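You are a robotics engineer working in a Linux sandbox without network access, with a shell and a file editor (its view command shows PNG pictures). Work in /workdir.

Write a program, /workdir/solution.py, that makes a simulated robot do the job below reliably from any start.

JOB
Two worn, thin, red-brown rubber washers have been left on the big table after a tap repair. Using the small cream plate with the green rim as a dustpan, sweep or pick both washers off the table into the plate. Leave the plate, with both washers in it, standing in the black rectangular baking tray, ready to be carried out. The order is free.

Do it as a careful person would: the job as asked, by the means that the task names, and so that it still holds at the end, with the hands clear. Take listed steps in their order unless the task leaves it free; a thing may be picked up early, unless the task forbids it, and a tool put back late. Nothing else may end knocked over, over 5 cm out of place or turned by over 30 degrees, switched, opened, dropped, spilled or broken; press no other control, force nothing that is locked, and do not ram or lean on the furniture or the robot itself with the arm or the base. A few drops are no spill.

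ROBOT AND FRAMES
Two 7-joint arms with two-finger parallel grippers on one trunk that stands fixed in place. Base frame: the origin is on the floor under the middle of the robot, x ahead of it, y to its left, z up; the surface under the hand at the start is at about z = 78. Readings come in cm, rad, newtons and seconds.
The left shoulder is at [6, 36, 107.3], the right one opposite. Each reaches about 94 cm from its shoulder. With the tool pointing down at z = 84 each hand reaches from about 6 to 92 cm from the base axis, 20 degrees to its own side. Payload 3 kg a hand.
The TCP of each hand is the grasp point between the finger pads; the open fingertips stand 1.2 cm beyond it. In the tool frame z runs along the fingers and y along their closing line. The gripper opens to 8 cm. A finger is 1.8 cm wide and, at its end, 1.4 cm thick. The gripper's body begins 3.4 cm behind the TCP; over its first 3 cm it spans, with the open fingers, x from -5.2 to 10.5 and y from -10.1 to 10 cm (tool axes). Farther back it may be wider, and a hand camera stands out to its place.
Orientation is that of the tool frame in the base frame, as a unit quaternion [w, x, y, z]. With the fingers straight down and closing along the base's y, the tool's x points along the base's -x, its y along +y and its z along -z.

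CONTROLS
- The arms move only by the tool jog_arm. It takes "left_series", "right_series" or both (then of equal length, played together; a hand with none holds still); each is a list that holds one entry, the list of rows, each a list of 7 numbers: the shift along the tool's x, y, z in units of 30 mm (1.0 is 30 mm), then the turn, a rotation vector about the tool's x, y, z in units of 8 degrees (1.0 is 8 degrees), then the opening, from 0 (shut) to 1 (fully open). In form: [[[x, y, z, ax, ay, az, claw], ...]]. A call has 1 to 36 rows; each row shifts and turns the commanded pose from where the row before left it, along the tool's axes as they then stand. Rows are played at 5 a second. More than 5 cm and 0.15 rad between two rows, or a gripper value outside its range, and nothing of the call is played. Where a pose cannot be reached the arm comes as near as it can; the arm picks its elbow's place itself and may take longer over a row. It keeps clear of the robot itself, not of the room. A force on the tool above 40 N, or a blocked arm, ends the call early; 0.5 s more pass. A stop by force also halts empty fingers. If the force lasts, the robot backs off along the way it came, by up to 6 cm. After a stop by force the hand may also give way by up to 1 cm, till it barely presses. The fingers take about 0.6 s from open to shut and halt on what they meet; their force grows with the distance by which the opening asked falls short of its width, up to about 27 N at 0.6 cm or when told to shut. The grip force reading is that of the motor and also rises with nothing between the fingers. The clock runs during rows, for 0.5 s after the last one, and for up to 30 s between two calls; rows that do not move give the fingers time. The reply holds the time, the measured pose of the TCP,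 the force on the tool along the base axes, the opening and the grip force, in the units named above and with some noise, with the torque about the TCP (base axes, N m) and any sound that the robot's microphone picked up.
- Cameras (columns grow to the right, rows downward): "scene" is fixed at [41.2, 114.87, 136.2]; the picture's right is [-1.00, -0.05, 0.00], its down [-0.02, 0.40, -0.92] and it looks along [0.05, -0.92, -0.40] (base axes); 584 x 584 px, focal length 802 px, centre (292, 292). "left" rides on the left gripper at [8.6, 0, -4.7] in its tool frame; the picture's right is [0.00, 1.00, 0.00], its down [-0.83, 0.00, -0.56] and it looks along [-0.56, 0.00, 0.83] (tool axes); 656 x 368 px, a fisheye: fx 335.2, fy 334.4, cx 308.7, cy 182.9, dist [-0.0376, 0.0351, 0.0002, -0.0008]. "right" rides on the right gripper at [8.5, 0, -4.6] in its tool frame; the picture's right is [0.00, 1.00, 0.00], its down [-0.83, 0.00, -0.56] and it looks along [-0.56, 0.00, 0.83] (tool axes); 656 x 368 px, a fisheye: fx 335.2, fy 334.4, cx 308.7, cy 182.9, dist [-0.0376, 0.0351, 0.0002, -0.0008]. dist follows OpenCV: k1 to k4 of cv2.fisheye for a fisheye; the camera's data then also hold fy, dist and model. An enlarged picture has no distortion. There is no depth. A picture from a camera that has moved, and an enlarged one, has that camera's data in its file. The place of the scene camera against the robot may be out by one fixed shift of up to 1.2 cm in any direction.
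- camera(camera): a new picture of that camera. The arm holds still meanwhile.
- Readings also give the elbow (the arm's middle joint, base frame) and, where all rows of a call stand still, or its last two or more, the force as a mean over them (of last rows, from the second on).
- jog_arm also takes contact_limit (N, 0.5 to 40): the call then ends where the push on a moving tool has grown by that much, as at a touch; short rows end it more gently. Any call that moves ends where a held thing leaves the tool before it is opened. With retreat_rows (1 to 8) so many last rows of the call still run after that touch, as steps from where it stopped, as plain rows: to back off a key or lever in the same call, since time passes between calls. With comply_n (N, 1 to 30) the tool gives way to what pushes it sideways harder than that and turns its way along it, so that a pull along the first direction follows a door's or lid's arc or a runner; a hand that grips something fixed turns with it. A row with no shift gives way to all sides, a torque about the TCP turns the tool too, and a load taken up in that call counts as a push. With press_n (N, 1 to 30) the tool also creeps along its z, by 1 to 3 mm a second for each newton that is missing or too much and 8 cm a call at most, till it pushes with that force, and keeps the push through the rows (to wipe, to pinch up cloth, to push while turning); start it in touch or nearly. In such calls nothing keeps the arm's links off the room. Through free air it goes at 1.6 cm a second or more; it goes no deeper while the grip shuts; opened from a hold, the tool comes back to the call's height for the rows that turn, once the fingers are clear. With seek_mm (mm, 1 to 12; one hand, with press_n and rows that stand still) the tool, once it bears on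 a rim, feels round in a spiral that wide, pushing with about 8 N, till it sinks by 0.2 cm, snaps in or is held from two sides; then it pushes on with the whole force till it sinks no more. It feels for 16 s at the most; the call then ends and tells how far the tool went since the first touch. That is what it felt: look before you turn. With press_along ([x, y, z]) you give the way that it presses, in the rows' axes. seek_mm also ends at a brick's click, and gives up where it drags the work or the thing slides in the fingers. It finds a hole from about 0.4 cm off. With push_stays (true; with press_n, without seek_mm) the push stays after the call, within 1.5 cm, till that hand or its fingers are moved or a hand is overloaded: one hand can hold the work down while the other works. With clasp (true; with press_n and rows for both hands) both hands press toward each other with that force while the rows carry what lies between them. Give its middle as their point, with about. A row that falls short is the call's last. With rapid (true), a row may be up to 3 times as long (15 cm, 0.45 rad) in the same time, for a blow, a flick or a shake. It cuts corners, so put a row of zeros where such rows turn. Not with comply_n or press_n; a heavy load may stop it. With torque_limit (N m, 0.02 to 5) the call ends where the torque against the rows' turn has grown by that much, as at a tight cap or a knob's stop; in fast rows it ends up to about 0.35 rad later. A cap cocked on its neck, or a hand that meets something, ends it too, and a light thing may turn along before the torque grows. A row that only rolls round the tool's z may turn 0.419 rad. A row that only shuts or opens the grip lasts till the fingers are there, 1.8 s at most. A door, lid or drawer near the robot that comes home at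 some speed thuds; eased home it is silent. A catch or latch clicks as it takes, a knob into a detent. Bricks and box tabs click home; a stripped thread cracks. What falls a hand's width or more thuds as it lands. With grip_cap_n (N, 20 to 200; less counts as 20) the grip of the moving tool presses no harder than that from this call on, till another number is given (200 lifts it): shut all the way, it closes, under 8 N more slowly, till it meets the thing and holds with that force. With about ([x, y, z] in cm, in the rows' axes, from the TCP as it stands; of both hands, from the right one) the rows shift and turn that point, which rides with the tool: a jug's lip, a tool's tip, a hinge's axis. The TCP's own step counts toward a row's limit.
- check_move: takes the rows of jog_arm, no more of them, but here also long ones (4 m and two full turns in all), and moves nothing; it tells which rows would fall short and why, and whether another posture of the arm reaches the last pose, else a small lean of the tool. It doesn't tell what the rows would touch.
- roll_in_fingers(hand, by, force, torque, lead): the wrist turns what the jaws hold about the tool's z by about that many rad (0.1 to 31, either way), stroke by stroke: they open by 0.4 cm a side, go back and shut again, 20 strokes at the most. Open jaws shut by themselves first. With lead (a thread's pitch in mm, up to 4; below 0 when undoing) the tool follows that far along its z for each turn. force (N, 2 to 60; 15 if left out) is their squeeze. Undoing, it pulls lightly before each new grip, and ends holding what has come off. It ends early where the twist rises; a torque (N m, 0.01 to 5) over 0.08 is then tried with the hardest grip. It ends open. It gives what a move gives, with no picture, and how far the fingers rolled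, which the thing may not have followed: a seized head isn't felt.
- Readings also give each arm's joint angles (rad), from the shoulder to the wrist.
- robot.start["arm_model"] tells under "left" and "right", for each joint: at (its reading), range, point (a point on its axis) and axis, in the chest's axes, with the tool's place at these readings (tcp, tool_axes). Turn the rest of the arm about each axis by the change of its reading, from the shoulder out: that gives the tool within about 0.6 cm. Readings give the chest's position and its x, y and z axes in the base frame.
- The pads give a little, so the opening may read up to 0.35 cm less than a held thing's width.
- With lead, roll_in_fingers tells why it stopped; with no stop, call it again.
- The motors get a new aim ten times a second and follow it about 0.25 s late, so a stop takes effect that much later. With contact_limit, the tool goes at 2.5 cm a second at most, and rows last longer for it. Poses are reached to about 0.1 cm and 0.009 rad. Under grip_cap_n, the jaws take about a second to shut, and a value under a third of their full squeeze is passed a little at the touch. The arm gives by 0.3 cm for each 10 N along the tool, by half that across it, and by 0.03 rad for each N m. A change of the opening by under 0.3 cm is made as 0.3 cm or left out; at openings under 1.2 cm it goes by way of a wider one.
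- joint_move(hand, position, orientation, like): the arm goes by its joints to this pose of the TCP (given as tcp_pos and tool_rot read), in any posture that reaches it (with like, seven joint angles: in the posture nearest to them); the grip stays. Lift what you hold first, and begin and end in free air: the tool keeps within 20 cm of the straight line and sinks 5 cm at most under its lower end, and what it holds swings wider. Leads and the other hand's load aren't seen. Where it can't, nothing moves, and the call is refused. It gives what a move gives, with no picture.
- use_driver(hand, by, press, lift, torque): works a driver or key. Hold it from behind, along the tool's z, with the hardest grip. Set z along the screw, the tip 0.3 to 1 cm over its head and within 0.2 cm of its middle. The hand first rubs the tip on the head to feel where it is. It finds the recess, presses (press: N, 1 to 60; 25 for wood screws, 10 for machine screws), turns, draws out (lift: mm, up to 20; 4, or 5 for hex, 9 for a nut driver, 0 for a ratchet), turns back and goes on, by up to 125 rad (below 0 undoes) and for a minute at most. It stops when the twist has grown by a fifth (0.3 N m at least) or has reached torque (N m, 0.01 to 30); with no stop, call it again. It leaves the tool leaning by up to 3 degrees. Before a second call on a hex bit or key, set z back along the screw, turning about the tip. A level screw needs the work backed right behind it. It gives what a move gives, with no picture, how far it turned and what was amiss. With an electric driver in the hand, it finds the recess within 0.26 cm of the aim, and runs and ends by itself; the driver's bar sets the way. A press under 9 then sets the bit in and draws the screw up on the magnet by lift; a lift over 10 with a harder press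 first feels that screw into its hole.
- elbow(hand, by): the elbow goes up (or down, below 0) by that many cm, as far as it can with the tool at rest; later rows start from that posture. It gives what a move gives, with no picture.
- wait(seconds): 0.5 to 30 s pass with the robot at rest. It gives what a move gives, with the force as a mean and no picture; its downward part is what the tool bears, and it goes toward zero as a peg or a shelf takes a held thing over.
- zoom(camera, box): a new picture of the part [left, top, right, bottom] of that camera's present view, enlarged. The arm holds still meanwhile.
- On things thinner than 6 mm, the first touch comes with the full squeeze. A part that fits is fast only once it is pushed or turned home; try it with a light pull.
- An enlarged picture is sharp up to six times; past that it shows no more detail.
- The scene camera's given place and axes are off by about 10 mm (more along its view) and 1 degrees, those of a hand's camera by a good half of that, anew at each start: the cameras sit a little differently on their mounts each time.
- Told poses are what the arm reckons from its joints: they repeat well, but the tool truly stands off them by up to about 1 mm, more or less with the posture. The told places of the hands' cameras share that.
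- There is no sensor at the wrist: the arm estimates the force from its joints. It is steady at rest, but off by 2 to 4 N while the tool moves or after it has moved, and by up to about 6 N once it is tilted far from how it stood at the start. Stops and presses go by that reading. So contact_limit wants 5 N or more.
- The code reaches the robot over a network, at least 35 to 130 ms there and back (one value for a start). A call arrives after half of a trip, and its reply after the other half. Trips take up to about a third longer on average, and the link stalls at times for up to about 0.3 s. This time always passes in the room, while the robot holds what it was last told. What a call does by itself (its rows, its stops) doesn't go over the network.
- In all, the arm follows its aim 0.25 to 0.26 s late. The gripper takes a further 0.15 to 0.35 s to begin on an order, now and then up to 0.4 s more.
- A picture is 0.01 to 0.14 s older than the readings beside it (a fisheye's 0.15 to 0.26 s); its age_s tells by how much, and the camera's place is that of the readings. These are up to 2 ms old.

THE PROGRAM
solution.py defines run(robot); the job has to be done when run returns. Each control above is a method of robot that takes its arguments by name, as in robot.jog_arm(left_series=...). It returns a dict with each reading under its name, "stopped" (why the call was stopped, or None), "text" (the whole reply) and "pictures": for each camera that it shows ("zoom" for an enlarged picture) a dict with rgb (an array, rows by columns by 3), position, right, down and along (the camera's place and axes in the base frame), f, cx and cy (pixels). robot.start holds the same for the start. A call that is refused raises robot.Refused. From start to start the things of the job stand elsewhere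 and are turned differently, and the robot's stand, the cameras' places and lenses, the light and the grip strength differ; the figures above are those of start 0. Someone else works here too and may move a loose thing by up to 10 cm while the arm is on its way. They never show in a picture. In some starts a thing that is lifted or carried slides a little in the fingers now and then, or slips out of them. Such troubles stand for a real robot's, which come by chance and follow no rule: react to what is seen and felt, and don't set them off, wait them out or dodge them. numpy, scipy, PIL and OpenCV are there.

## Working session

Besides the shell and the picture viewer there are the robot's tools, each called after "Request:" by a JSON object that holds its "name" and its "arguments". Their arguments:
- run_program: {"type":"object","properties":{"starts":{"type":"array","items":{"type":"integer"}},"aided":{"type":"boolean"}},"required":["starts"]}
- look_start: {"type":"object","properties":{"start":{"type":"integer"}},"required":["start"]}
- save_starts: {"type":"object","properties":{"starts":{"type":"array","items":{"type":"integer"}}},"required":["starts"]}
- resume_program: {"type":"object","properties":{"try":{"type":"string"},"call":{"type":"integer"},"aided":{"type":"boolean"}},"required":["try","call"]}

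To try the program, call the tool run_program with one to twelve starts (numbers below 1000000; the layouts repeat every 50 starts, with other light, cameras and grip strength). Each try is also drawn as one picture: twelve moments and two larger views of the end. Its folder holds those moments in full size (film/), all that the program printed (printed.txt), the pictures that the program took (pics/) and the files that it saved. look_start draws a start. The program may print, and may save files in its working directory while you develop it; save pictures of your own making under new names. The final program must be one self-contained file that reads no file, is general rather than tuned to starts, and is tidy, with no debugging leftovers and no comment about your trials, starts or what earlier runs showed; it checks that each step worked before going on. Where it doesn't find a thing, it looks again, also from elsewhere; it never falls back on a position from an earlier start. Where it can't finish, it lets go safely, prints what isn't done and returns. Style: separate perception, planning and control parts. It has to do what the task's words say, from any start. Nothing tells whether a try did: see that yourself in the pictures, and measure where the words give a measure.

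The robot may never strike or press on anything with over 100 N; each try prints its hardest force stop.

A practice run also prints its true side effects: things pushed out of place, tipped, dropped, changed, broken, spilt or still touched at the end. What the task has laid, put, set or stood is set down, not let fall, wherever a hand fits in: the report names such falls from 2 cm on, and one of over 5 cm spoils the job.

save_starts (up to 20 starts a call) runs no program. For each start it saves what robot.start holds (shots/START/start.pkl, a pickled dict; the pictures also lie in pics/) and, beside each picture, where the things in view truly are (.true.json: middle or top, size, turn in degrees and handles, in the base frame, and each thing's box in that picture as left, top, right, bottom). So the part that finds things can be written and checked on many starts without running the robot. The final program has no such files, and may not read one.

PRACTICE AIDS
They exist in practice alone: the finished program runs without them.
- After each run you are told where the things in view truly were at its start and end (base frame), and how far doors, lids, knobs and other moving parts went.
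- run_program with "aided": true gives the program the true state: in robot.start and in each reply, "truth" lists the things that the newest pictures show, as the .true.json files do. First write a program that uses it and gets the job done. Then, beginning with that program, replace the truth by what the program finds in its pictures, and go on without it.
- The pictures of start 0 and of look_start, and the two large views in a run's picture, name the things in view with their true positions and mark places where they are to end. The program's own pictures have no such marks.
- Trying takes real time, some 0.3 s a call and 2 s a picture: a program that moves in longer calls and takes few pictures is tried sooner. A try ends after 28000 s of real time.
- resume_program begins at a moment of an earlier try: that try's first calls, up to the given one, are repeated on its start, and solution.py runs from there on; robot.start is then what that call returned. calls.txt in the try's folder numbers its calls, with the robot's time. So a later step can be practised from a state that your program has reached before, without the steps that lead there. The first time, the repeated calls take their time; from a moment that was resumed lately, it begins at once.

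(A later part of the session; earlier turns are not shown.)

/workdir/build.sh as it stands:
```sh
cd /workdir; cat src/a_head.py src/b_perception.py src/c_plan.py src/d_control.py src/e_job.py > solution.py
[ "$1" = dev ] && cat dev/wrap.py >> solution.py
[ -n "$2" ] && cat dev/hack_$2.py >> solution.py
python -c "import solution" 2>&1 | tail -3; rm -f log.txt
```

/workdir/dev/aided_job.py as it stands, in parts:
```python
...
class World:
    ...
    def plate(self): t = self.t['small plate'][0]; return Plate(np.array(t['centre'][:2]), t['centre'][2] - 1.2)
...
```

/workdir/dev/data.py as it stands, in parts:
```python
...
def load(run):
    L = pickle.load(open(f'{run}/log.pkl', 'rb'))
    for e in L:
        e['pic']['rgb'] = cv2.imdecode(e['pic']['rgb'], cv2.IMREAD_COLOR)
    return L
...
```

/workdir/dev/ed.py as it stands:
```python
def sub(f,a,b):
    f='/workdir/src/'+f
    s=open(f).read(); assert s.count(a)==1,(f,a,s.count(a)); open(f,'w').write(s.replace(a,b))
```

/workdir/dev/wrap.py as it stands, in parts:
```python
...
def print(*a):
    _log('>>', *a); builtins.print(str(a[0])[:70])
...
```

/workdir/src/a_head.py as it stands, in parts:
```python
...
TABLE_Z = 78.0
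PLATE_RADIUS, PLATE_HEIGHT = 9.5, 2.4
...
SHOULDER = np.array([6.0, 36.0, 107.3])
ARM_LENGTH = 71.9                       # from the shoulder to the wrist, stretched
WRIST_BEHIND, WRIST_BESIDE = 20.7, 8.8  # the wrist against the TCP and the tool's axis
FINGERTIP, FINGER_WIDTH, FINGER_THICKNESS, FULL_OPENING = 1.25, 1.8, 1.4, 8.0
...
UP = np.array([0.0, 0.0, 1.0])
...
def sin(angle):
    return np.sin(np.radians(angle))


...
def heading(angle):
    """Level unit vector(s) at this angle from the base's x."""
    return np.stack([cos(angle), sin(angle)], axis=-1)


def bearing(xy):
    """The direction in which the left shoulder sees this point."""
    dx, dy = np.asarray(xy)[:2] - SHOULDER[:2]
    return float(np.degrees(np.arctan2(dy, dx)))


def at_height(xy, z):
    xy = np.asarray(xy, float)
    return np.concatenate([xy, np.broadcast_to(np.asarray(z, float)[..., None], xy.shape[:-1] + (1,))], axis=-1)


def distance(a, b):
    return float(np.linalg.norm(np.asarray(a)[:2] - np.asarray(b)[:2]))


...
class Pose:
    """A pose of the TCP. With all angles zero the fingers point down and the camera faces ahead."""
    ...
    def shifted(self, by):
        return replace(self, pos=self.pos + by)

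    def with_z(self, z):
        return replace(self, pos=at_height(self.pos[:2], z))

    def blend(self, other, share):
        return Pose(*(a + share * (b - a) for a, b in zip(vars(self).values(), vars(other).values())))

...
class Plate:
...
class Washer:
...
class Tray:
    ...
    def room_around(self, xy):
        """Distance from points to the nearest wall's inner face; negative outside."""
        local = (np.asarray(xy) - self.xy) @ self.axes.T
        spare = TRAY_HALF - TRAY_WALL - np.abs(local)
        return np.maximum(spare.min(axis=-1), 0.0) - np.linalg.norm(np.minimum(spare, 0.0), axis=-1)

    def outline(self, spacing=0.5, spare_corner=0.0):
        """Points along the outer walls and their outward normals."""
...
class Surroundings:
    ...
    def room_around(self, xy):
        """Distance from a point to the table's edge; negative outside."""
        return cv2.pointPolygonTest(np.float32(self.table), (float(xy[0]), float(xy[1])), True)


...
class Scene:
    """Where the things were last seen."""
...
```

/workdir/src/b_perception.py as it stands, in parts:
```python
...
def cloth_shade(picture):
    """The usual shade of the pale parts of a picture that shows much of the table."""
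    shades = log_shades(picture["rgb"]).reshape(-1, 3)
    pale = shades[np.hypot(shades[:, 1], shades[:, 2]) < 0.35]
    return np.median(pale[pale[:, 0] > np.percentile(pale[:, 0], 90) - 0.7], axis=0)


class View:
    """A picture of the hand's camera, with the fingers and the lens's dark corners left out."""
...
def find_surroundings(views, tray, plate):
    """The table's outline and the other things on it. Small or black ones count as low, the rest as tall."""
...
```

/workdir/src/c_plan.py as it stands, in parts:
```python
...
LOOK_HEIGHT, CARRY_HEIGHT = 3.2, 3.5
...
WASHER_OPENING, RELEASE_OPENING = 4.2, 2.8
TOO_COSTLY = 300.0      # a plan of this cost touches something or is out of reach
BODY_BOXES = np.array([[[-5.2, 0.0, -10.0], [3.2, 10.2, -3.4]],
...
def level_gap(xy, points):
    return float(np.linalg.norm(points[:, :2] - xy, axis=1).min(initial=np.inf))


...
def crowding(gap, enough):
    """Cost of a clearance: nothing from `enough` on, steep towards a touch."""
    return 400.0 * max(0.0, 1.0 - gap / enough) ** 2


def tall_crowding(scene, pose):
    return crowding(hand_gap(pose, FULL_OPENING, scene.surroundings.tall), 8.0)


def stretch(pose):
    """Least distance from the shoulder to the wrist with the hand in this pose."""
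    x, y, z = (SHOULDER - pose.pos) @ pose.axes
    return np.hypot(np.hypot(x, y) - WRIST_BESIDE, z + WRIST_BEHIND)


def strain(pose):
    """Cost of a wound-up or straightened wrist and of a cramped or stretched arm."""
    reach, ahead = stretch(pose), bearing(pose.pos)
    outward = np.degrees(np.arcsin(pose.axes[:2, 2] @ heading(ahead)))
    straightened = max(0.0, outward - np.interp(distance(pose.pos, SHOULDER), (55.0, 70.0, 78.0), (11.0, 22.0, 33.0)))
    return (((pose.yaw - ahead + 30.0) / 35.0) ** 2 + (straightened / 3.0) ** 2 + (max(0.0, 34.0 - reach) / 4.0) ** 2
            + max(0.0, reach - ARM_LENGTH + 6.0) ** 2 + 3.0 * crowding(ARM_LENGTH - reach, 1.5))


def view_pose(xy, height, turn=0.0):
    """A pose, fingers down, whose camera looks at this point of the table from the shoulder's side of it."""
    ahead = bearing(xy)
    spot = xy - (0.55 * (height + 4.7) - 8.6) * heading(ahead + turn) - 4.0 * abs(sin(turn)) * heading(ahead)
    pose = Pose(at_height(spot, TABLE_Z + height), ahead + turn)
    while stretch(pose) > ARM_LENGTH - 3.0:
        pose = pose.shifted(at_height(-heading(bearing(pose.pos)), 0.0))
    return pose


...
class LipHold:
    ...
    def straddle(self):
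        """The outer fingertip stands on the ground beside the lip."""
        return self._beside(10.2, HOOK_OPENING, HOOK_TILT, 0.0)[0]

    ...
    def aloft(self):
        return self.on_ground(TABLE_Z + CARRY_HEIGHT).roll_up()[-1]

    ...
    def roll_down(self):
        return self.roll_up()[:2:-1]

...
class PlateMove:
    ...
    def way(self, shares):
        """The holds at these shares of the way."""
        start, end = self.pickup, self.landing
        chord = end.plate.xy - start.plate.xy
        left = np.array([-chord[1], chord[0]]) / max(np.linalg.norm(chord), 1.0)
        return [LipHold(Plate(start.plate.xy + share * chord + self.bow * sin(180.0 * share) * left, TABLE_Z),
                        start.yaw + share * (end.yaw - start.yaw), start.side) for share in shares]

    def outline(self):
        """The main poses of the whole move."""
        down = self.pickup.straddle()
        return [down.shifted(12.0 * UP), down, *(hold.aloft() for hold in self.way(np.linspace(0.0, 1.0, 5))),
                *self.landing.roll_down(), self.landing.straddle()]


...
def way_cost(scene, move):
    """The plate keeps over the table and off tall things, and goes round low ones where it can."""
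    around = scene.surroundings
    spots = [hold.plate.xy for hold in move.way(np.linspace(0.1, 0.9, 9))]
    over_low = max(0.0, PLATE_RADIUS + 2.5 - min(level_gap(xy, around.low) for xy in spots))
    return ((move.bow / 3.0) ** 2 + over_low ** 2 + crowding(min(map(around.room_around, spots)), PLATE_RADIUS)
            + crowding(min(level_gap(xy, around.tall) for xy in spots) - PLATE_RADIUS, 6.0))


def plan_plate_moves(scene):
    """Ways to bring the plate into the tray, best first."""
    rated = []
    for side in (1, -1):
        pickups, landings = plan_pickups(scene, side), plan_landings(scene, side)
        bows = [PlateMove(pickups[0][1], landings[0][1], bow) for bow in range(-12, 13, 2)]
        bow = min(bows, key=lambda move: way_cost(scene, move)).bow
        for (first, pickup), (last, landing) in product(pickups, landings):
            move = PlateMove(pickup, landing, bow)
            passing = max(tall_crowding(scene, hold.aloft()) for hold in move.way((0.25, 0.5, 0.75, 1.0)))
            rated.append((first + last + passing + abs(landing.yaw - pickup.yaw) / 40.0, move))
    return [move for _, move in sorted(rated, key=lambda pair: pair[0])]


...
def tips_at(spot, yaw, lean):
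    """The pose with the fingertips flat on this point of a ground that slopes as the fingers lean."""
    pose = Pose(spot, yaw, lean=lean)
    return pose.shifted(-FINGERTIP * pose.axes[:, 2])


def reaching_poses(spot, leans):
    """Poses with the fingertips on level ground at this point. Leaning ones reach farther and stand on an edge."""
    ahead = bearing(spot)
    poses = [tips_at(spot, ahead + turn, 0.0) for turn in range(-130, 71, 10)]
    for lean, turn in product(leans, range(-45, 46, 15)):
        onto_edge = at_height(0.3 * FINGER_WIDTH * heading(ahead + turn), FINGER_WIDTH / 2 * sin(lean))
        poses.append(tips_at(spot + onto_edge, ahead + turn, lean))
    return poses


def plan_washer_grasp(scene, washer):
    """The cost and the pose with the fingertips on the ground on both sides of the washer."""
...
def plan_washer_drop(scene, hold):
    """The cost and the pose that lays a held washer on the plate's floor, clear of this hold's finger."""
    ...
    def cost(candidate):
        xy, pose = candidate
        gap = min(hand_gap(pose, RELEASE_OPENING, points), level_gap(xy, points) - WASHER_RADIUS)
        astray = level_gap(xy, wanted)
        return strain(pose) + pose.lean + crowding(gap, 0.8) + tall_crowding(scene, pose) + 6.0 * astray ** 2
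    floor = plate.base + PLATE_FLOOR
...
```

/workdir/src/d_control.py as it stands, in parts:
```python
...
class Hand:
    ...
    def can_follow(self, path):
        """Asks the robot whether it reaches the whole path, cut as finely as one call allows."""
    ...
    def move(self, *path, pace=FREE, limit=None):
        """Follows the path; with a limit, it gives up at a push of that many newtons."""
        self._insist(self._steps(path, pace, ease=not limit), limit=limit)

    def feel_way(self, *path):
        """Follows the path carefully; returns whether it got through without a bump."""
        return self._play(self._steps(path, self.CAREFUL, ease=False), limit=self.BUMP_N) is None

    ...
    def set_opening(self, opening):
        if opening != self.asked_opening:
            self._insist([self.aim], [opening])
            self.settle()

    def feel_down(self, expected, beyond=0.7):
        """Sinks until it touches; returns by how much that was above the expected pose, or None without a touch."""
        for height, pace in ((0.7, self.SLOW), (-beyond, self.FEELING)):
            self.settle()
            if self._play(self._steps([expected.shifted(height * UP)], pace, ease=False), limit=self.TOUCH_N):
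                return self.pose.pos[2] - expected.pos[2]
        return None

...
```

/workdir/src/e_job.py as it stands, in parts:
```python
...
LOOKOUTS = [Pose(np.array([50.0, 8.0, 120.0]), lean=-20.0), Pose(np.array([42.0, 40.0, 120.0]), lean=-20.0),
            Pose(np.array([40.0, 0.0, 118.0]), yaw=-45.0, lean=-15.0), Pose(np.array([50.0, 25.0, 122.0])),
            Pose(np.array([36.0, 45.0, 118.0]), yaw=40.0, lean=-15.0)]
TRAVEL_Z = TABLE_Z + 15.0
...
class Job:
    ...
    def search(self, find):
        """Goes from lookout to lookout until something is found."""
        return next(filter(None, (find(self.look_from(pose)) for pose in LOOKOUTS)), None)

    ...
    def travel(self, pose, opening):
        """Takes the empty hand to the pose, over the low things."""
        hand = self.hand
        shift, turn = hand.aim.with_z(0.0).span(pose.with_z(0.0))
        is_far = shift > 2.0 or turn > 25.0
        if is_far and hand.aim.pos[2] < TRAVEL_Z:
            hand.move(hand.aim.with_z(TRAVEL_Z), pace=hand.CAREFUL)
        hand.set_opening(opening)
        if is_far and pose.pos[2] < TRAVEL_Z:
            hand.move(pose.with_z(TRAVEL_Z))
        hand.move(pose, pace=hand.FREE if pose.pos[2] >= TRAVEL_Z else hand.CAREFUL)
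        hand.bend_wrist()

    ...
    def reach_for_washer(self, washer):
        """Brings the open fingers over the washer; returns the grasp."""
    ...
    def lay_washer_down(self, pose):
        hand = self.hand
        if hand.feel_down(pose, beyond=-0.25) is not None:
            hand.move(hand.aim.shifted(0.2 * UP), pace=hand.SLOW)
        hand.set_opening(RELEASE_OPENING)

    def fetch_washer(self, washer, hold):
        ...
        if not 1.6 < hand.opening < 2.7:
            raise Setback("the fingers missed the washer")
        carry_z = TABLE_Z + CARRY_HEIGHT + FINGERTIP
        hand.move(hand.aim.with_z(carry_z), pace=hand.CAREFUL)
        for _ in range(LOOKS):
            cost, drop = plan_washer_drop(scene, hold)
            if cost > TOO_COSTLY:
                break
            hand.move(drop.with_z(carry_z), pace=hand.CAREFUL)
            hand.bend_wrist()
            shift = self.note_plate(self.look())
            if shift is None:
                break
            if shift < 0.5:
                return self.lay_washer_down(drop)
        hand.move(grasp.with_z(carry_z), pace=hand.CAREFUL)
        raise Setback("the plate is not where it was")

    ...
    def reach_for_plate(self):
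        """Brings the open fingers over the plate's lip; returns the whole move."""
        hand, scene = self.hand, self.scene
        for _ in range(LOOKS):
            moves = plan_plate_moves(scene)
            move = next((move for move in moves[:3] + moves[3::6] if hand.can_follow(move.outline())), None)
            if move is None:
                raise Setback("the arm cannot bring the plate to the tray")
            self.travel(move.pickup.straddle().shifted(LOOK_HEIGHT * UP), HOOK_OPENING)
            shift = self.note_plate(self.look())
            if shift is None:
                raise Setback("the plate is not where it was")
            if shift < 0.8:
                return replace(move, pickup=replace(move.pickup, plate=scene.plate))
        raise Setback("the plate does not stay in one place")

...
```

```bash
cd /workdir; python - <<'EOF'
import pickle,re,itertools
M=pickle.load(open('runs/030_start47/map.pkl','rb'))
for k,g in itertools.groupby(M,key=lambda m:m[:3]):
    o=[]
    for b,z,a,turn,st,t in g:
        m=re.search(r'\(row (\d+): ([^;]*)',t)
        if not m: o.append(f"{turn:4d}:ok        "); continue
        i=int(m[1]); why='body' if 'body' in m[2] else ''.join(re.findall(r'\d',m[2].split('(')[0])) or m[2][:8]
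        o.append(f"{turn:4d}:r{40-(i-10) if i>9 else 99} s{st[i-1]:.0f} {why:4s}")
    print(k,' '.join(o))
EOF
```

```text
(0.0, 79.4, 0.0) -120:r23 s16 4     -90:r23 s16 4     -60:r23 s16 4     -30:r23 s16 4       0:r22 s15 4      30:r22 s15 4      60:r22 s15 4   
(0.0, 79.4, 12.0) -120:r20 s17 4     -90:r20 s17 4     -60:r20 s17 4     -30:r20 s17 4       0:r20 s17 4      30:r20 s17 4      60:r20 s17 4   
(0.0, 79.4, 24.0) -120:r15 s16 4     -90:r15 s16 4     -60:r15 s16 4     -30:r15 s16 4       0:r15 s16 4      30:r15 s16 4      60:r15 s16 4   
(0.0, 91.0, 0.0) -120:r25 s17 4     -90:r24 s16 24    -60:r25 s17 4     -30:r25 s17 4       0:r24 s16 24     30:r25 s17 4      60:r25 s17 4   
(0.0, 91.0, 12.0) -120:r20 s17 24    -90:r20 s17 24    -60:r20 s17 24    -30:r20 s17 24      0:r20 s17 24     30:r20 s17 24     60:r20 s17 24  
(0.0, 91.0, 24.0) -120:r15 s17 24    -90:r15 s17 24    -60:r15 s17 4     -30:r15 s17 24      0:r15 s17 24     30:r15 s17 4      60:r15 s17 24  
(0.0, 102.0, 0.0) -120:r19 s18 24    -90:r19 s18 body  -60:r20 s19 body  -30:r19 s18 24      0:r19 s18 body   30:r20 s19 body   60:r19 s18 24  
(0.0, 102.0, 12.0) -120:ok          -90:r16 s20 body  -60:r16 s20 body  -30:r15 s20 body    0:r16 s20 body   30:r16 s20 body   60:r15 s20 body
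(0.0, 102.0, 24.0) -120:ok          -90:ok          -60:ok          -30:ok            0:ok           30:ok           60:ok        
(-35.0, 79.4, 0.0) -120:r23 s16 4     -90:r23 s16 4     -60:r23 s16 4     -30:r23 s16 4       0:r22 s15 4      30:r23 s16 4      60:r23 s16 4   
(-35.0, 79.4, 12.0) -120:r20 s17 4     -90:r20 s17 4     -60:r20 s17 4     -30:r20 s17 4       0:r20 s17 4      30:r20 s17 4      60:r20 s17 4   
(-35.0, 79.4, 24.0) -120:r15 s16 4     -90:r15 s16 4     -60:r15 s16 4     -30:r15 s16 4       0:r15 s16 4      30:r15 s16 4      60:r15 s16 4   
(-35.0, 91.0, 0.0) -120:r25 s17 4     -90:r25 s17 4     -60:r25 s17 4     -30:r25 s17 4       0:r24 s16 24     30:r25 s17 4      60:r25 s17 4   
(-35.0, 91.0, 12.0) -120:r20 s17 24    -90:r20 s17 24    -60:r20 s17 24    -30:r20 s17 24      0:r20 s17 24     30:r20 s17 24     60:r20 s17 24  
(-35.0, 91.0, 24.0) -120:r15 s17 24    -90:r15 s17 24    -60:r15 s17 body  -30:r15 s17 24      0:r15 s17 24     30:r15 s17 4      60:r15 s17 24  
(-35.0, 102.0, 0.0) -120:r19 s18 24    -90:r19 s18 body  -60:r20 s19 body  -30:r19 s18 24      0:r19 s18 body   30:r20 s19 body   60:r19 s18 24  
(-35.0, 102.0, 12.0) -120:r14 s19 body  -90:r16 s20 body  -60:r16 s20 body  -30:r15 s20 body    0:r16 s20 body   30:r16 s20 body   60:r15 s20 body
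(-35.0, 102.0, 24.0) -120:ok          -90:ok          -60:ok          -30:ok            0:ok           30:ok           60:ok        
```

```bash
cd /workdir; cp -r src src_028; cat > /tmp/e.py <<'EOF'
import sys; sys.path.insert(0,'dev')
from ed import sub
A,B,C,D,E='a_head.py','b_perception.py','c_plan.py','d_control.py','e_job.py'
sub(A,'''ARM_LENGTH = 71.9                       # from the shoulder to the wrist, stretched
''','''ARM_LENGTH, ARM_FOLDED = 71.9, 17.0     # from the shoulder to the wrist, at the most and at the least
''')
sub(C,'''def strain(pose):
    """Cost of a wound-up or straightened wrist and of a cramped or stretched arm."""
''','''def elbow_room(pose):
    """How much nearer to the shoulder the hand could come."""
    return min(stretch(pose), distance(pose.pos, SHOULDER)) - ARM_FOLDED


def cramp(pose):
    """Cost of a folded arm."""
    return (max(0.0, 34.0 - stretch(pose)) / 4.0) ** 2 + crowding(elbow_room(pose), ELBOW_ROOM + 1.0)


def strain(pose):
    """Cost of a wound-up or straightened wrist and of a folded or stretched arm."""
''')
sub(C,'''(straightened / 3.0) ** 2 + (max(0.0, 34.0 - reach) / 4.0) ** 2
''','''(straightened / 3.0) ** 2 + cramp(pose)
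''')
sub(C,'''def view_pose(xy, height, turn=0.0):
''','''def unfolded(pose, room=ELBOW_ROOM):
    """The pose, moved away from the shoulder until the elbow has this much room."""
    while elbow_room(pose) < room:
        pose = pose.shifted(at_height(0.5 * heading(bearing(pose.pos)), 0.0))
    return pose


def way_round(start, end):
    """The straight way to the end, bent round the shoulder where it would fold the arm too far."""
    room = min(ELBOW_ROOM, elbow_room(start), elbow_room(end))
    between = [start.blend(end, share) for share in np.linspace(0.0, 1.0, 8)[1:-1]]
    return [unfolded(pose, room) for pose in between if elbow_room(pose) < room - 0.3] + [end]


def view_pose(xy, height, turn=0.0):
''')
sub(C,'''        pose = pose.shifted(at_height(-heading(bearing(pose.pos)), 0.0))
    return pose
''','''        pose = pose.shifted(at_height(-heading(bearing(pose.pos)), 0.0))
    return unfolded(pose)
''')
sub(C,'''TOO_COSTLY = 300.0 ''','''ELBOW_ROOM = 5.0        # wanted before the arm is fully folded
TOO_COSTLY = 300.0 ''')
sub(C,'''    def outline(self):
        """The main poses of the whole move."""
        down = self.pickup.straddle()
        return [down.shifted(12.0 * UP), down, *(hold.aloft() for hold in self.way(np.linspace(0.0, 1.0, 5))),
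                *self.landing.roll_down(), self.landing.straddle()]
''','''    def outline(self, start):
        """The main poses of the whole move for a hand that stands at the start."""
        down = self.pickup.straddle()
        carried = [hold.aloft() for hold in self.way(np.linspace(0.0, 1.0, 5))]
        return [*way_round(start, down.shifted(12.0 * UP)), down, *carried,
                *self.landing.roll_down(), self.landing.straddle()]
''')
sub(C,'''    """The plate keeps over the table and off tall things, and goes round low ones where it can."""
    around = scene.surroundings
    spots = [hold.plate.xy for hold in move.way(np.linspace(0.1, 0.9, 9))]
''','''    """The plate keeps over the table, off tall things and the shoulder, and goes round low things where it can."""
    around, holds = scene.surroundings, move.way(np.linspace(0.1, 0.9, 9))
    spots = [hold.plate.xy for hold in holds]
''')
sub(C,'''            + crowding(min(level_gap(xy, around.tall) for xy in spots) - PLATE_RADIUS, 6.0))
''','''            + crowding(min(level_gap(xy, around.tall) for xy in spots) - PLATE_RADIUS, 6.0)
            + max(cramp(hold.aloft()) for hold in holds))
''')
sub(C,'''            passing = max(tall_crowding(scene, hold.aloft()) for hold in move.way((0.25, 0.5, 0.75, 1.0)))
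''','''            poses = [hold.aloft() for hold in move.way((0.25, 0.5, 0.75, 1.0))]
            passing = max(tall_crowding(scene, pose) + cramp(pose) for pose in poses)
''')
sub(C,'''    """Poses with the fingertips on level ground at this point. Leaning ones reach farther and stand on an edge."""
''','''    """Poses with the fingertips on level ground at this point.

    Those that lean out or in by these angles stand on an edge, and reach farther out or in.
    """
''')
sub(C,'''    for lean, turn in product(leans, range(-45, 46, 15)):
        onto_edge = at_height(0.3 * FINGER_WIDTH * heading(ahead + turn), FINGER_WIDTH / 2 * sin(lean))
        poses.append(tips_at(spot + onto_edge, ahead + turn, lean))
''','''    for sign, lean, turn in product((1, -1), leans, range(-45, 46, 15)):
        onto_edge = at_height(0.3 * sign * FINGER_WIDTH * heading(ahead + turn), FINGER_WIDTH / 2 * sin(lean))
        poses.append(tips_at(spot + onto_edge, ahead + turn, sign * lean))
''')
sub(C,'''        return strain(pose) + pose.lean + crowding(gap, 0.8)''','''        return strain(pose) + abs(pose.lean) + crowding(gap, 0.8)''')
sub(D,'''    def feel_way(self, *path):
''','''    def go_to(self, pose, pace=FREE):
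        self.move(*way_round(self.aim, pose), pace=pace)

    def feel_way(self, *path):
''')
sub(E,'''            hand.move(pose.with_z(TRAVEL_Z))
        hand.move(pose, pace=hand.FREE if''','''            hand.go_to(pose.with_z(TRAVEL_Z))
        hand.go_to(pose, pace=hand.FREE if''')
sub(E,'hand.move(drop.with_z(carry_z), pace','hand.go_to(drop.with_z(carry_z), pace')
sub(E,'hand.move(grasp.with_z(carry_z), pace','hand.go_to(grasp.with_z(carry_z), pace')
sub(E,'''            move = next((move for move in moves[:3] + moves[3::6] if hand.can_follow(move.outline())), None)
''','''            move = next((move for move in moves[:3] + moves[3::6] if hand.can_follow(move.outline(hand.aim))), None)
''')
EOF
python /tmp/e.py; sh build.sh; awk 'length>120' solution.py; cp solution.py /tmp/sol_new.py; cp dev/final_candidate_1.py solution.py
cat > dev/mc.py <<'EOF'
# plans for random layouts (cramped stand, with disturbance); least elbow room and greatest stretch on every way
import sys,time; sys.path[:0]=['dev','/tmp','.']
from data import *
from sol_new import *
L=load('runs/029_start47'); cloth=cloth_shade(L[0]['pic'])
V=lambda e: View(e['pic'], Pose(*e['pose']), e['opening'], e['mount'], cloth)
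sv=[V(e) for e in L if e['tag'] in('survey','<listcomp>')][:2]
S=find_surroundings(sv,Tray(np.array([49.3,59.5]),-91),Plate(np.array([33.6,12.3]),78))
print('table',S.table.round(0).tolist())
rng=np.random.default_rng(int(sys.argv[1]))
def dense(path):
    return [a.blend(b,s) for a,b in zip(path,path[1:]) for s in np.linspace(0,1,8)]
for k in range(int(sys.argv[2])):
    while True:
        tray=Tray(rng.uniform((34,52),(56,66)),90+rng.uniform(-25,25)+90*rng.integers(2))
        p=rng.uniform((30,-2),(52,32)); W=rng.uniform((25,15),(50,46),(2,2))
        if (tray.room_around(p)<-13 and S.room_around(p)>8 and level_gap(p,S.low)>11 and distance(*W)>3.5 and min(S.room_around(q) for q in tray.outline(5)[0])>-3 and
            all(tray.room_around(w)<-2.5 and distance(w,p)>12 and S.room_around(w)>2 and level_gap(w,S.low)>2.5 for w in W)): break
    sc=Scene(Plate(p,78.),tray,[Washer(w,78.) for w in W],S)
    t=time.time(); mv=plan_plate_moves(sc)[0]; t=time.time()-t
    path=[LOOKOUTS[0]]
    def go(q):
        global path
        path+=way_round(path[-1],q)
    def travel(q):
        if path[-1].pos[2]<TRAVEL_Z: path.append(path[-1].with_z(TRAVEL_Z))
        if q.pos[2]<TRAVEL_Z: go(q.with_z(TRAVEL_Z))
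        go(q)
    for turn,h in ((40,24),(-20,21),(-80,20)): travel(view_pose(p,h,turn))
    o=[]
    for w in sc.washers:
        travel(view_pose(tray.xy,36.)); travel(view_pose(p,24.))
        c,g=plan_washer_grasp(sc,w); c2,d=plan_washer_drop(sc,mv.pickup)
        o.append(f"w d{distance(w.xy,SHOULDER):.0f} c{c:.0f} l{g.lean:.0f}")
        if c>TOO_COSTLY: o[-1]+='!'; continue
        travel(g.shifted(12*UP)); go(g.shifted(3.2*UP)); path+=[g,g.with_z(82.75)]; go(d.with_z(82.75)); path.append(d)
    travel(view_pose(p,24.)); a=min(map(elbow_room,dense(path)))
    b=min(map(elbow_room,dense([path[-1]]+mv.outline(path[-1]))))
    print(f"plate d{distance(p,SHOULDER):.0f} tray d{distance(tray.xy,SHOULDER):.0f}",*o,f"drop c{c2:.0f} l{d.lean:.0f} | room {a:.1f} {b:.1f} bow {mv.bow} side {mv.pickup.side} t{t:.1f}")
EOF
python dev/mc.py 1 30
```

```text
table [[77.0, 95.0], [101.0, 93.0], [103.0, 93.0], [105.0, 92.0], [105.0, 92.0], [105.0, 90.0], [93.0, -3.0], [92.0, -4.0], [92.0, -5.0], [91.0, -5.0], [75.0, -6.0], [36.0, -6.0], [34.0, -5.0], [31.0, -4.0], [29.0, -4.0], [29.0, -3.0], [25.0, 2.0], [24.0, 4.0], [23.0, 6.0], [23.0, 7.0], [23.0, 10.0], [22.0, 17.0], [22.0, 80.0], [22.0, 95.0]]
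plate d39 tray d55 w d35 c9 l0 w d21 c137 l-20 drop c0 l0 | room 2.2 11.0 bow 10 side -1 t0.4
plate d55 tray d43 w d32 c6 l0 w d26 c64 l-12 drop c0 l0 | room 3.9 14.0 bow 6 side -1 t0.4
plate d47 tray d53 w d37 c68 l0 w d34 c160 l0 drop c0 l0 | room 8.6 13.1 bow 12 side 1 t0.4
plate d37 tray d44 w d25 c29 l-20 w d30 c10 l0 drop c1 l0 | room 4.7 9.4 bow 0 side -1 t0.4
plate d39 tray d49 w d45 c1 l0 w d44 c0 l0 drop c0 l0 | room 9.9 11.0 bow 4 side -1 t0.4
plate d43 tray d44 w d35 c3 l0 w d21 c351 l-20! drop c0 l0 | room 9.2 14.0 bow 4 side -1 t0.4
plate d52 tray d46 w d27 c26 l-20 w d33 c5 l0 drop c0 l0 | room 6.7 12.7 bow 8 side 1 t0.4
plate d47 tray d50 w d28 c20 l-12 w d26 c26 l-20 drop c0 l0 | room 5.9 14.4 bow 6 side -1 t0.4
plate d44 tray d54 w d36 c6 l0 w d23 c30 l-20 drop c0 l0 | room 5.0 13.4 bow 10 side 1 t0.4
plate d48 tray d36 w d23 c31 l-20 w d27 c201 l0 drop c0 l0 | room 1.8 15.3 bow 2 side -1 t0.4
plate d46 tray d48 w d29 c34 l-12 w d28 c24 l-12 drop c0 l0 | room 5.2 14.9 bow 8 side -1 t0.4
plate d54 tray d47 w d38 c1 l0 w d40 c0 l0 drop c0 l0 | room 11.8 10.0 bow 8 side 1 t0.4
plate d33 tray d43 w d40 c0 l0 w d23 c65 l-20 drop c4 l0 | room 3.3 5.9 bow 0 side -1 t0.4
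plate d43 tray d49 w d41 c2 l0 w d33 c5 l0 drop c0 l0 | room 6.8 13.8 bow 6 side -1 t0.4
plate d40 tray d42 w d45 c1 l0 w d24 c28 l-20 drop c0 l0 | room 5.4 11.5 bow -2 side -1 t0.4
plate d35 tray d50 w d22 c88 l-20 w d35 c3 l0 drop c2 l0 | room 3.0 7.4 bow 4 side -1 t0.4
plate d51 tray d48 w d20 c161 l-20 w d27 c19 l-12 drop c0 l0 | room 1.9 13.4 bow 10 side -1 t0.4
plate d41 tray d51 w d24 c27 l-20 w d33 c5 l0 drop c1 l0 | room 5.9 12.0 bow 6 side 1 t0.4
plate d49 tray d48 w d31 c7 l0 w d38 c1 l0 drop c0 l0 | room 4.9 17.1 bow 8 side -1 t0.4
plate d35 tray d56 w d28 c19 l-12 w d23 c165 l-12 drop c2 l0 | room 1.7 7.4 bow 4 side -1 t0.4
plate d44 tray d49 w d22 c55 l-20 w d47 c2 l0 drop c0 l0 | room 3.8 14.5 bow 6 side -1 t0.4
plate d47 tray d56 w d33 c4 l0 w d31 c7 l0 drop c0 l0 | room 4.9 13.1 bow 12 side 1 t0.4
plate d54 tray d42 w d32 c6 l0 w d20 c158 l-20 drop c0 l0 | room 1.9 12.1 bow 6 side -1 t0.4
plate d34 tray d51 w d43 c0 l0 w d31 c8 l0 drop c3 l0 | room 4.9 6.4 bow 2 side -1 t0.4
plate d33 tray d47 w d24 c113 l-12 w d41 c1 l0 drop c4 l0 | room 2.7 5.9 bow 0 side -1 t0.4
plate d45 tray d53 w d24 c27 l-20 w d31 c9 l0 drop c0 l0 | room 5.5 15.7 bow 10 side -1 t0.4
plate d32 tray d55 w d33 c4 l0 w d41 c0 l0 drop c5 l0 | room 4.9 5.4 bow 2 side -1 t0.4
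plate d45 tray d48 w d44 c0 l0 w d29 c19 l-12 drop c0 l0 | room 7.2 15.9 bow 8 side -1 t0.4
plate d43 tray d49 w d25 c27 l-20 w d29 c42 l-12 drop c0 l0 | room 6.0 12.0 bow 6 side -1 t0.4
plate d49 tray d50 w d34 c4 l0 w d21 c95 l-20 drop c1 l0 | room 2.9 15.2 bow 10 side -1 t0.4
```

```bash
cd /workdir; cat > dev/hack_near.py <<'EOF'

# ---- hack: the first washer is laid down very near the shoulder
_n = dict(n=0)
_fw = Job.fetch_washer
def _fw2(self, washer, hold):
    if _n['n']: return _fw(self, washer, hold)
    _n['n'] = 1
    hand, scene = self.hand, self.scene
    rng = np.random.default_rng(int(self.robot.start['left_tcp_pos'][0] * 100))
    for _ in range(500):
        d = rng.uniform(20.5, 26); xy = SHOULDER[:2] + d * heading(rng.uniform(-30, 20))
        if scene.tray.room_around(xy) < -4.5 and distance(xy, scene.plate.xy) > 13 and scene.surroundings.room_around(xy) > 3 and all(distance(xy, w.xy) > 4 for w in scene.washers): break
    grasp = self.reach_for_washer(washer)
    hand.move(grasp.shifted(LOOK_HEIGHT * UP), pace=hand.SLOW); hand.feel_down(grasp); hand.set_opening(0.0)
    hand.move(hand.aim.with_z(82.75), pace=hand.CAREFUL)
    drop = plan_washer_grasp(scene, Washer(xy, TABLE_Z))[1]
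    print(f"hack near d={d:.1f} lean={drop.lean}")
    hand.go_to(drop.with_z(82.75), pace=hand.CAREFUL); self.lay_washer_down(drop.shifted(0.3 * UP))
Job.fetch_washer = _fw2
EOF
sh build.sh dev
```

```text
(no output)
```

Request:
{"name": "run_program", "arguments": {"starts": [47,97,121,123,124], "aided": true}}

```text
start 47: the program ran to its end; ended at 502 s after 324 calls; force stops 1, the hardest at 54 N; side effects: none; picture: runs/031_start47/film.png
truly, at the start (base frame, cm): tap washer middle [32.0, 41.0, 78.1], turned 90.0 degrees; small plate middle [33.6, 12.3, 79.2], turned -62.0 degrees; tap washer middle [43.5, 38.7, 78.1], turned -28.0 degrees; baking tray middle [49.3, 59.5, 79.2], turned -91.0 degrees; disc player plug middle [30.5, 85.0, 81.2], turned 90.0 degrees; cork middle [52.9, 35.0, 79.2], turned 90.0 degrees; empty carboy middle [79.5, 18.0, 103.0], turned 148.0 degrees; disc player cord middle [30.4, 97.4, 89.5]
truly, at the end (base frame, cm): tap washer middle [31.6, 12.5, 78.6], turned 46.0 degrees; small plate middle [33.6, 12.3, 79.2], turned -62.0 degrees; tap washer middle [33.9, 10.5, 78.6], turned -23.0 degrees; baking tray middle [49.3, 59.5, 79.2], turned -91.0 degrees; cork middle [52.9, 35.0, 79.2], turned 90.0 degrees
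Setback: the plate is not where it was.
Setback: the plate is not where it was.
Setback: the plate is not where it was.
Setback: the plate is not where it was.
Setback: the plate is not where it was.
Setback: the plate is not where it was.
Setback: the plate is not where it was.
Setback: the plate is not where it was.
Setback: the plate is not where it was.
Setback: the plate is not where it was.
Setback: the plate is not where it was.
Setback: the plate is not where it was.
Setback: the plate is not where it was.
Setback: the plate is not where it was.
Not done: the plate does not stand in the tray.

start 97: the program ran to its end; ended at 328 s after 198 calls; force stops 0; side effects: none; picture: runs/031_start97/film.png
truly, at the start (base frame, cm): tap washer middle [32.0, 41.0, 78.1], turned 90.0 degrees; small plate middle [33.6, 12.3, 79.2], turned -62.0 degrees; tap washer middle [43.5, 38.7, 78.1], turned -28.0 degrees; baking tray middle [49.3, 59.5, 79.2], turned -91.0 degrees; cork middle [52.9, 35.0, 79.2], turned 90.0 degrees; disc player plug middle [30.5, 85.0, 81.2], turned 90.0 degrees; empty carboy middle [79.5, 18.0, 103.0], turned 148.0 degrees; wrapped sweet middle [75.6, 64.0, 80.8], turned -52.0 degrees; wrapped sweet middle [74.3, 67.7, 79.2], turned -77.0 degrees; wrapped sweet middle [73.9, 71.5, 80.8], turned -102.0 degrees
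truly, at the end (base frame, cm): tap washer middle [49.7, 55.8, 79.0], turned 60.0 degrees; small plate middle [48.9, 59.3, 79.6], turned -33.0 degrees; tap washer middle [46.3, 57.2, 79.0], turned 42.0 degrees; baking tray middle [49.3, 59.5, 79.2], turned -91.0 degrees; cork middle [52.9, 35.0, 79.2], turned 90.0 degrees; disc player plug middle [30.5, 85.0, 81.2], turned 90.0 degrees; wrapped sweet middle [75.6, 64.0, 80.8], turned -52.0 degrees; wrapped sweet middle [74.3, 67.7, 79.2], turned -77.0 degrees; wrapped sweet middle [73.9, 71.5, 80.8], turned -102.0 degrees; wrapped sweet middle [77.4, 68.1, 82.4], turned -98.0 degrees; wrapped sweet middle [77.5, 68.8, 80.8], turned -80.0 degrees; wrapped sweet middle [78.8, 62.0, 79.2], turned -28.0 degrees; wrapped sweet middle [77.4, 69.5, 79.2], turned -89.0 degrees; wrapped sweet middle [75.9, 74.8, 79.2], turned -127.0 degrees; disc player cord middle [30.4, 97.4, 89.5]
Setback: stopped in row 15 (left hand): the held thing left the tool; 
Done: the plate stands in the tray with both washers in it.

start 121: the program ran to its end; ended at 282 s after 173 calls; force stops 1, the hardest at 40 N; side effects: none; picture: runs/031_start121/film.png
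truly, at the start (base frame, cm): tap washer middle [34.5, 39.5, 78.1], turned -87.0 degrees; small plate middle [49.5, 5.9, 79.2], turned -94.0 degrees; tap washer middle [31.3, 23.9, 78.1], turned -66.0 degrees; baking tray middle [43.5, 58.5, 79.2], turned 10.0 degrees; cork middle [52.9, 35.0, 79.2], turned 90.0 degrees; empty carboy middle [79.5, 18.0, 103.0], turned 148.0 degrees; disc player plug middle [30.5, 85.0, 81.2], turned 90.0 degrees; wrapped sweet middle [75.6, 64.0, 80.8], turned -52.0 degrees; wrapped sweet middle [74.3, 67.6, 79.2], turned -77.0 degrees; wrapped sweet middle [73.9, 71.4, 80.8], turned -102.0 degrees; wrapped sweet middle [77.4, 68.0, 82.4], turned -98.0 degrees; wrapped sweet middle [78.9, 61.9, 79.2], turned -28.0 degrees; wrapped sweet middle [77.5, 68.8, 80.8], turned -80.0 degrees; wrapped sweet middle [77.4, 69.5, 79.2], turned -89.0 degrees
truly, at the end (base frame, cm): tap washer middle [41.0, 56.8, 79.0], turned -41.0 degrees; small plate middle [43.1, 58.3, 79.6], turned -98.0 degrees; tap washer middle [44.5, 55.4, 79.0], turned -95.0 degrees; baking tray middle [43.5, 58.5, 79.2], turned 10.0 degrees; cork middle [52.9, 35.0, 79.2], turned 90.0 degrees; disc player plug middle [30.5, 85.0, 81.2], turned 90.0 degrees; wrapped sweet middle [75.6, 64.0, 80.8], turned -52.0 degrees; disc player cord middle [30.5, 97.4, 89.5]
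Done: the plate stands in the tray with both washers in it.

start 123: the program ran to its end; ended at 283 s after 174 calls; force stops 0; side effects: none; picture: runs/031_start123/film.png
truly, at the start (base frame, cm): tap washer middle [37.6, 39.6, 78.1], turned 90.0 degrees; small plate middle [45.0, 5.4, 79.2], turned -61.0 degrees; tap washer middle [37.0, 31.8, 78.1], turned 176.0 degrees; baking tray middle [38.2, 59.8, 79.2], turned -17.0 degrees; cork middle [52.9, 35.0, 79.2], turned 90.0 degrees; empty carboy middle [79.5, 18.0, 103.0], turned 148.0 degrees; disc player plug middle [30.5, 85.0, 81.2], turned 90.0 degrees; wrapped sweet middle [75.6, 64.0, 80.8], turned -52.0 degrees; wrapped sweet middle [74.3, 67.7, 79.2], turned -77.0 degrees; wrapped sweet middle [73.9, 71.5, 80.8], turned -102.0 degrees; wrapped sweet middle [77.4, 68.1, 82.4], turned -98.0 degrees; wrapped sweet middle [78.8, 62.0, 79.2], turned -28.0 degrees; wrapped sweet middle [77.5, 68.8, 80.8], turned -80.0 degrees
truly, at the end (base frame, cm): tap washer middle [39.8, 57.3, 79.0], turned 45.0 degrees; small plate middle [38.3, 59.7, 79.6], turned -51.0 degrees; tap washer middle [36.1, 57.5, 79.0], turned -139.0 degrees; baking tray middle [38.2, 59.8, 79.2], turned -17.0 degrees; disc player plug middle [30.5, 85.0, 81.2], turned 90.0 degrees; cork middle [52.9, 35.0, 79.2], turned 90.0 degrees; disc player cord middle [30.4, 97.4, 89.5]
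Done: the plate stands in the tray with both washers in it.

start 124: the program ran to its end; ended at 328 s after 204 calls; force stops 0; side effects: none; picture: runs/031_start124/film.png
truly, at the start (base frame, cm): tap washer middle [36.9, 42.4, 78.1], turned 2.0 degrees; small plate middle [32.8, 20.9, 79.2], turned 112.0 degrees; tap washer middle [47.0, 33.5, 78.1], turned -175.0 degrees; baking tray middle [53.5, 62.1, 79.2], turned -92.0 degrees; cork middle [52.9, 35.0, 79.2], turned 90.0 degrees; empty carboy middle [79.5, 18.0, 103.0], turned 148.0 degrees; disc player plug middle [30.5, 85.0, 81.2], turned 90.0 degrees
truly, at the end (base frame, cm): tap washer middle [52.7, 57.1, 79.0], turned 22.0 degrees; small plate middle [53.3, 61.7, 79.6], turned 157.0 degrees; tap washer middle [55.0, 57.4, 79.0], turned 175.0 degrees; baking tray middle [53.5, 62.1, 79.2], turned -91.0 degrees; cork middle [52.9, 35.0, 79.2], turned 90.0 degrees; wrapped sweet middle [75.6, 64.0, 80.8], turned -52.0 degrees; wrapped sweet middle [73.9, 71.4, 80.8], turned -102.0 degrees; wrapped sweet middle [74.3, 67.6, 79.2], turned -77.0 degrees; disc player plug middle [30.5, 85.0, 81.2], turned 90.0 degrees; wrapped sweet middle [77.4, 68.0, 82.4], turned -98.0 degrees; wrapped sweet middle [77.5, 68.8, 80.8], turned -80.0 degrees; wrapped sweet middle [78.9, 61.9, 79.2], turned -28.0 degrees; wrapped sweet middle [77.4, 69.5, 79.2], turned -89.0 degrees; wrapped sweet middle [75.9, 74.7, 79.2], turned -127.0 degrees; wrapped sweet middle [82.5, 60.7, 80.8], turned 2.0 degrees; wrapped sweet middle [82.5, 69.5, 82.4], turned -84.0 degrees
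Setback: the plate has slid in the fingers.
Done: the plate stands in the tray with both washers in it.
```

```bash
cd /workdir; cp dev/final_candidate_1.py solution.py; python dev/brief.py 031 | cut -c1-300; grep -v "settle" runs/031_start47/log.txt | sed -n '48,82p' | cut -c1-260; echo; grep -v "settle" runs/031_start121/log.txt | grep -B4 -A3 "!!.*[0-9] N" | cut -c1-260
```

```text
031_start47 !77:fetch_washer:the force on the tool passed its; SB:the plate is not where it was.; SB:the plate is not where it was.; SB:the plate is not where it was.; SB:the plate is not where it was.; SB:the plate is not where it was.; SB:the plate is not where it was.; SB:the plate is not where i
031_start97 !44:go_to:the held thing left the tool; th; SB:r15 the held thing left the tool; the command; Done: the plate stands in the tray with both was
031_start121 !41:fetch_washer:the force on the tool passed its; Done: the plate stands in the tray with both was
031_start123 Done: the plate stands in the tray with both was
031_start124 !45:fetch_washer:| left hand out of reach, approa; !70:travel:| left hand out of reach, approa; SB:the plate has slid in the fingers.; Done: the plate stands in the tray with both was
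73 do_next_part/fetch_washer/move t121 p[31.9, 41.0, 82.6] w4.14 F[1, 0, 2] q[3.0, -0.8, 0.6, 0.5]  
75 do_next_part/fetch_washer/feel_down t124 p[31.8, 41.0, 80.1] w4.14 F[0, 0, 2] q[3.0, -0.6, 0.4, 0.4]  
77 do_next_part/fetch_washer/feel_down t127 p[31.8, 40.9, 79.4] w4.14 F[2, 1, 1] q[3.0, -0.6, 0.4, 0.4]  !! stopped in row 10 (left hand): the force on the tool passed its limit at 54 N (the reading
78 do_next_part/fetch_washer/set_opening t129 p[31.8, 40.9, 79.4] w2.22 F[1, 1, 1] q[3.0, -0.6, 0.4, 0.4] washer(32.0,40.9,78.2)/0 washer(33.9,10.5,78.6)/0 
80 do_next_part/fetch_washer/move t131 p[31.8, 41.0, 82.7] w2.22 F[1, 1, 1] q[3.0, -0.6, 0.6, 0.4] washer(32.0,41.0,81.5)/0 washer(33.9,10.5,78.6)/0 
81 fetch_washer/go_to/move t137 p[31.3, 12.9, 82.8] w2.22 F[0, 1, 1] q[2.9, 0.1, 0.2, 0.1] washer(31.7,12.6,81.6)/12 washer(33.9,10.5,78.6)/0 
82 do_next_part/fetch_washer/bend_wrist t140 p[31.2, 13.0, 82.7] w2.22 F[1, 1, 2] q[2.8, 1.2, 0.6, -0.6] washer(31.5,12.7,81.6)/12 washer(33.9,10.5,78.6)/0 
84 look/keep/picture t141 p[31.2, 13.0, 82.7] w2.22 F[0, 1, 2] q[2.8, 1.2, 0.6, -0.6]  
86 fetch_washer/lay_washer_down/feel_down t144 p[31.2, 12.9, 80.4] w2.22 F[0, 2, 2] q[2.8, 1.3, 0.6, -0.7] washer(31.6,12.6,79.3)/12 washer(33.9,10.5,78.6)/0 
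88 fetch_washer/lay_washer_down/feel_down t147 p[31.2, 12.9, 80.0] w2.22 F[1, 1, 2] q[2.8, 1.3, 0.6, -0.7] washer(31.5,12.6,78.9)/12 washer(33.9,10.5,78.6)/0 !! stopped in row 5 (left hand): the force on the tool changed by as much as was asked; the c
89 fetch_washer/lay_washer_down/move t147 p[31.2, 12.9, 80.2] w2.22 F[0, 1, 2] q[2.8, 1.3, 0.6, -0.7] washer(31.5,12.6,79.1)/12 washer(33.9,10.5,78.6)/0 
90 fetch_washer/lay_washer_down/set_opening t149 p[31.2, 12.9, 80.2] w2.81 F[1, 1, 2] q[2.8, 1.3, 0.6, -0.7] washer(31.6,12.5,78.6)/0 washer(33.9,10.5,78.6)/0 
92 look_from/travel/move t153 p[31.2, 13.0, 93.0] w2.81 F[0, 2, 0] q[2.8, 0.9, 1.0, -0.5]  
93 look_from/travel/set_opening t154 p[31.2, 12.9, 93.0] w7.99 F[0, 2, 0] q[2.8, 0.9, 1.0, -0.5]  
95 travel/go_to/move t160 p[36.9, 53.0, 113.8] w7.99 F[1, 1, 2] q[2.5, 0.3, 1.4, -0.3]  
97 look/keep/picture t161 p[36.9, 53.0, 113.8] w7.99 F[1, 1, 2] q[2.5, 0.3, 1.4, -0.3]  
98 travel/go_to/move t165 p[28.1, 16.9, 102.2] w7.99 F[1, 1, 1] q[2.8, 0.8, 1.4, -0.6]  
100 look/keep/picture t166 p[28.1, 16.9, 102.2] w7.99 F[1, 1, 1] q[2.8, 0.8, 1.4, -0.6]  
101 reach_for_plate/<genexpr>/can_follow t166 p[28.1, 16.9, 102.2] w7.99 F[1, 1, 1] q[2.8, 0.8, 1.4, -0.6]  !!  | every row is in reach
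102 reach_for_plate/travel/set_opening t168 p[28.1, 16.9, 102.2] w6.51 F[1, 1, 1] q[2.8, 0.8, 1.4, -0.6]  
104 travel/go_to/move t170 p[38.1, 17.5, 93.0] w6.51 F[1, 1, 2] q[2.7, 0.9, 0.9, -0.8]  
105 travel/go_to/move t173 p[38.0, 17.6, 82.7] w6.51 F[0, 1, 2] q[2.7, 1.0, 0.5, -0.9]  
107 look/keep/picture t174 p[38.0, 17.6, 82.7] w6.51 F[0, 1, 2] q[2.7, 1.0, 0.5, -0.9]  
>> Setback: the plate is not where it was.
108 recover/move t177 p[38.1, 17.6, 93.0] w6.51 F[0, 2, 2] q[2.7, 0.8, 0.9, -0.8]  
109 look_from/travel/set_opening t178 p[38.1, 17.6, 93.0] w7.99 F[0, 2, 2] q[2.7, 0.8, 0.9, -0.8]  
111 travel/go_to/move t183 p[36.9, 53.0, 113.9] w7.99 F[1, 0, 2] q[2.5, 0.4, 1.4, -0.4]  
113 look/keep/picture t184 p[36.9, 53.0, 113.9] w7.99 F[1, 0, 2] q[2.5, 0.4, 1.4, -0.4]  
114 travel/go_to/move t189 p[28.1, 17.0, 102.1] w7.99 F[1, 2, 2] q[2.8, 0.8, 1.4, -0.7]  
116 look/keep/picture t190 p[28.2, 17.0, 102.1] w7.99 F[1, 2, 2] q[2.8, 0.8, 1.4, -0.7]  
117 reach_for_plate/<genexpr>/can_follow t190 p[28.2, 17.0, 102.1] w7.99 F[1, 2, 2] q[2.8, 0.8, 1.4, -0.7]  !!  | every row is in reach
118 reach_for_plate/travel/set_opening t192 p[28.2, 17.0, 102.1] w6.51 F[1, 2, 2] q[2.8, 0.8, 1.4, -0.7]  
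120 travel/go_to/move t194 p[38.1, 17.5, 93.1] w6.51 F[2, 1, 2] q[2.7, 1.0, 1.0, -0.9]  
121 travel/go_to/move t197 p[38.0, 17.4, 82.8] w6.51 F[2, 0, 2] q[2.7, 1.2, 0.8, -1.1]  
123 look/keep/picture t198 p[38.0, 17.4, 82.8] w6.51 F[2, 0, 2] q[2.7, 1.2, 0.8, -1.1]  

34 travel/go_to/move t60 p[31.2, 24.0, 82.6] w4.22 F[0, 0, 2] q[3.0, -0.0, 0.5, -0.2]  
36 look/keep/picture t61 p[31.2, 24.0, 82.6] w4.22 F[0, 0, 2] q[3.0, -0.0, 0.5, -0.2]  
37 do_next_part/fetch_washer/move t62 p[31.2, 24.0, 82.6] w4.22 F[0, 0, 2] q[3.0, -0.0, 0.5, -0.2]  
39 do_next_part/fetch_washer/feel_down t65 p[31.2, 24.1, 80.1] w4.22 F[-1, 0, 1] q[3.0, -0.2, 0.4, -0.1]  
41 do_next_part/fetch_washer/feel_down t68 p[31.2, 24.1, 79.4] w4.22 F[0, -1, 3] q[2.9, -0.3, 0.3, -0.0]  !! stopped in row 9 (left hand): the force on the tool passed its limit at 40 N (the readings
42 do_next_part/fetch_washer/set_opening t70 p[31.2, 24.1, 79.4] w2.22 F[0, -1, 2] q[2.9, -0.3, 0.3, -0.0] washer(34.5,39.5,78.1)/0 washer(31.3,23.9,78.2)/2 
44 do_next_part/fetch_washer/move t72 p[31.2, 24.1, 82.8] w2.22 F[1, -1, 1] q[3.0, 0.0, 0.5, -0.2] washer(34.5,39.5,78.1)/0 washer(31.3,23.9,81.6)/2 
45 fetch_washer/go_to/move t79 p[51.2, 4.9, 82.8] w2.22 F[0, 0, 1] q[2.2, -0.4, 0.5, -0.3] washer(34.5,39.5,78.1)/0 washer(51.3,4.3,81.6)/13 
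```

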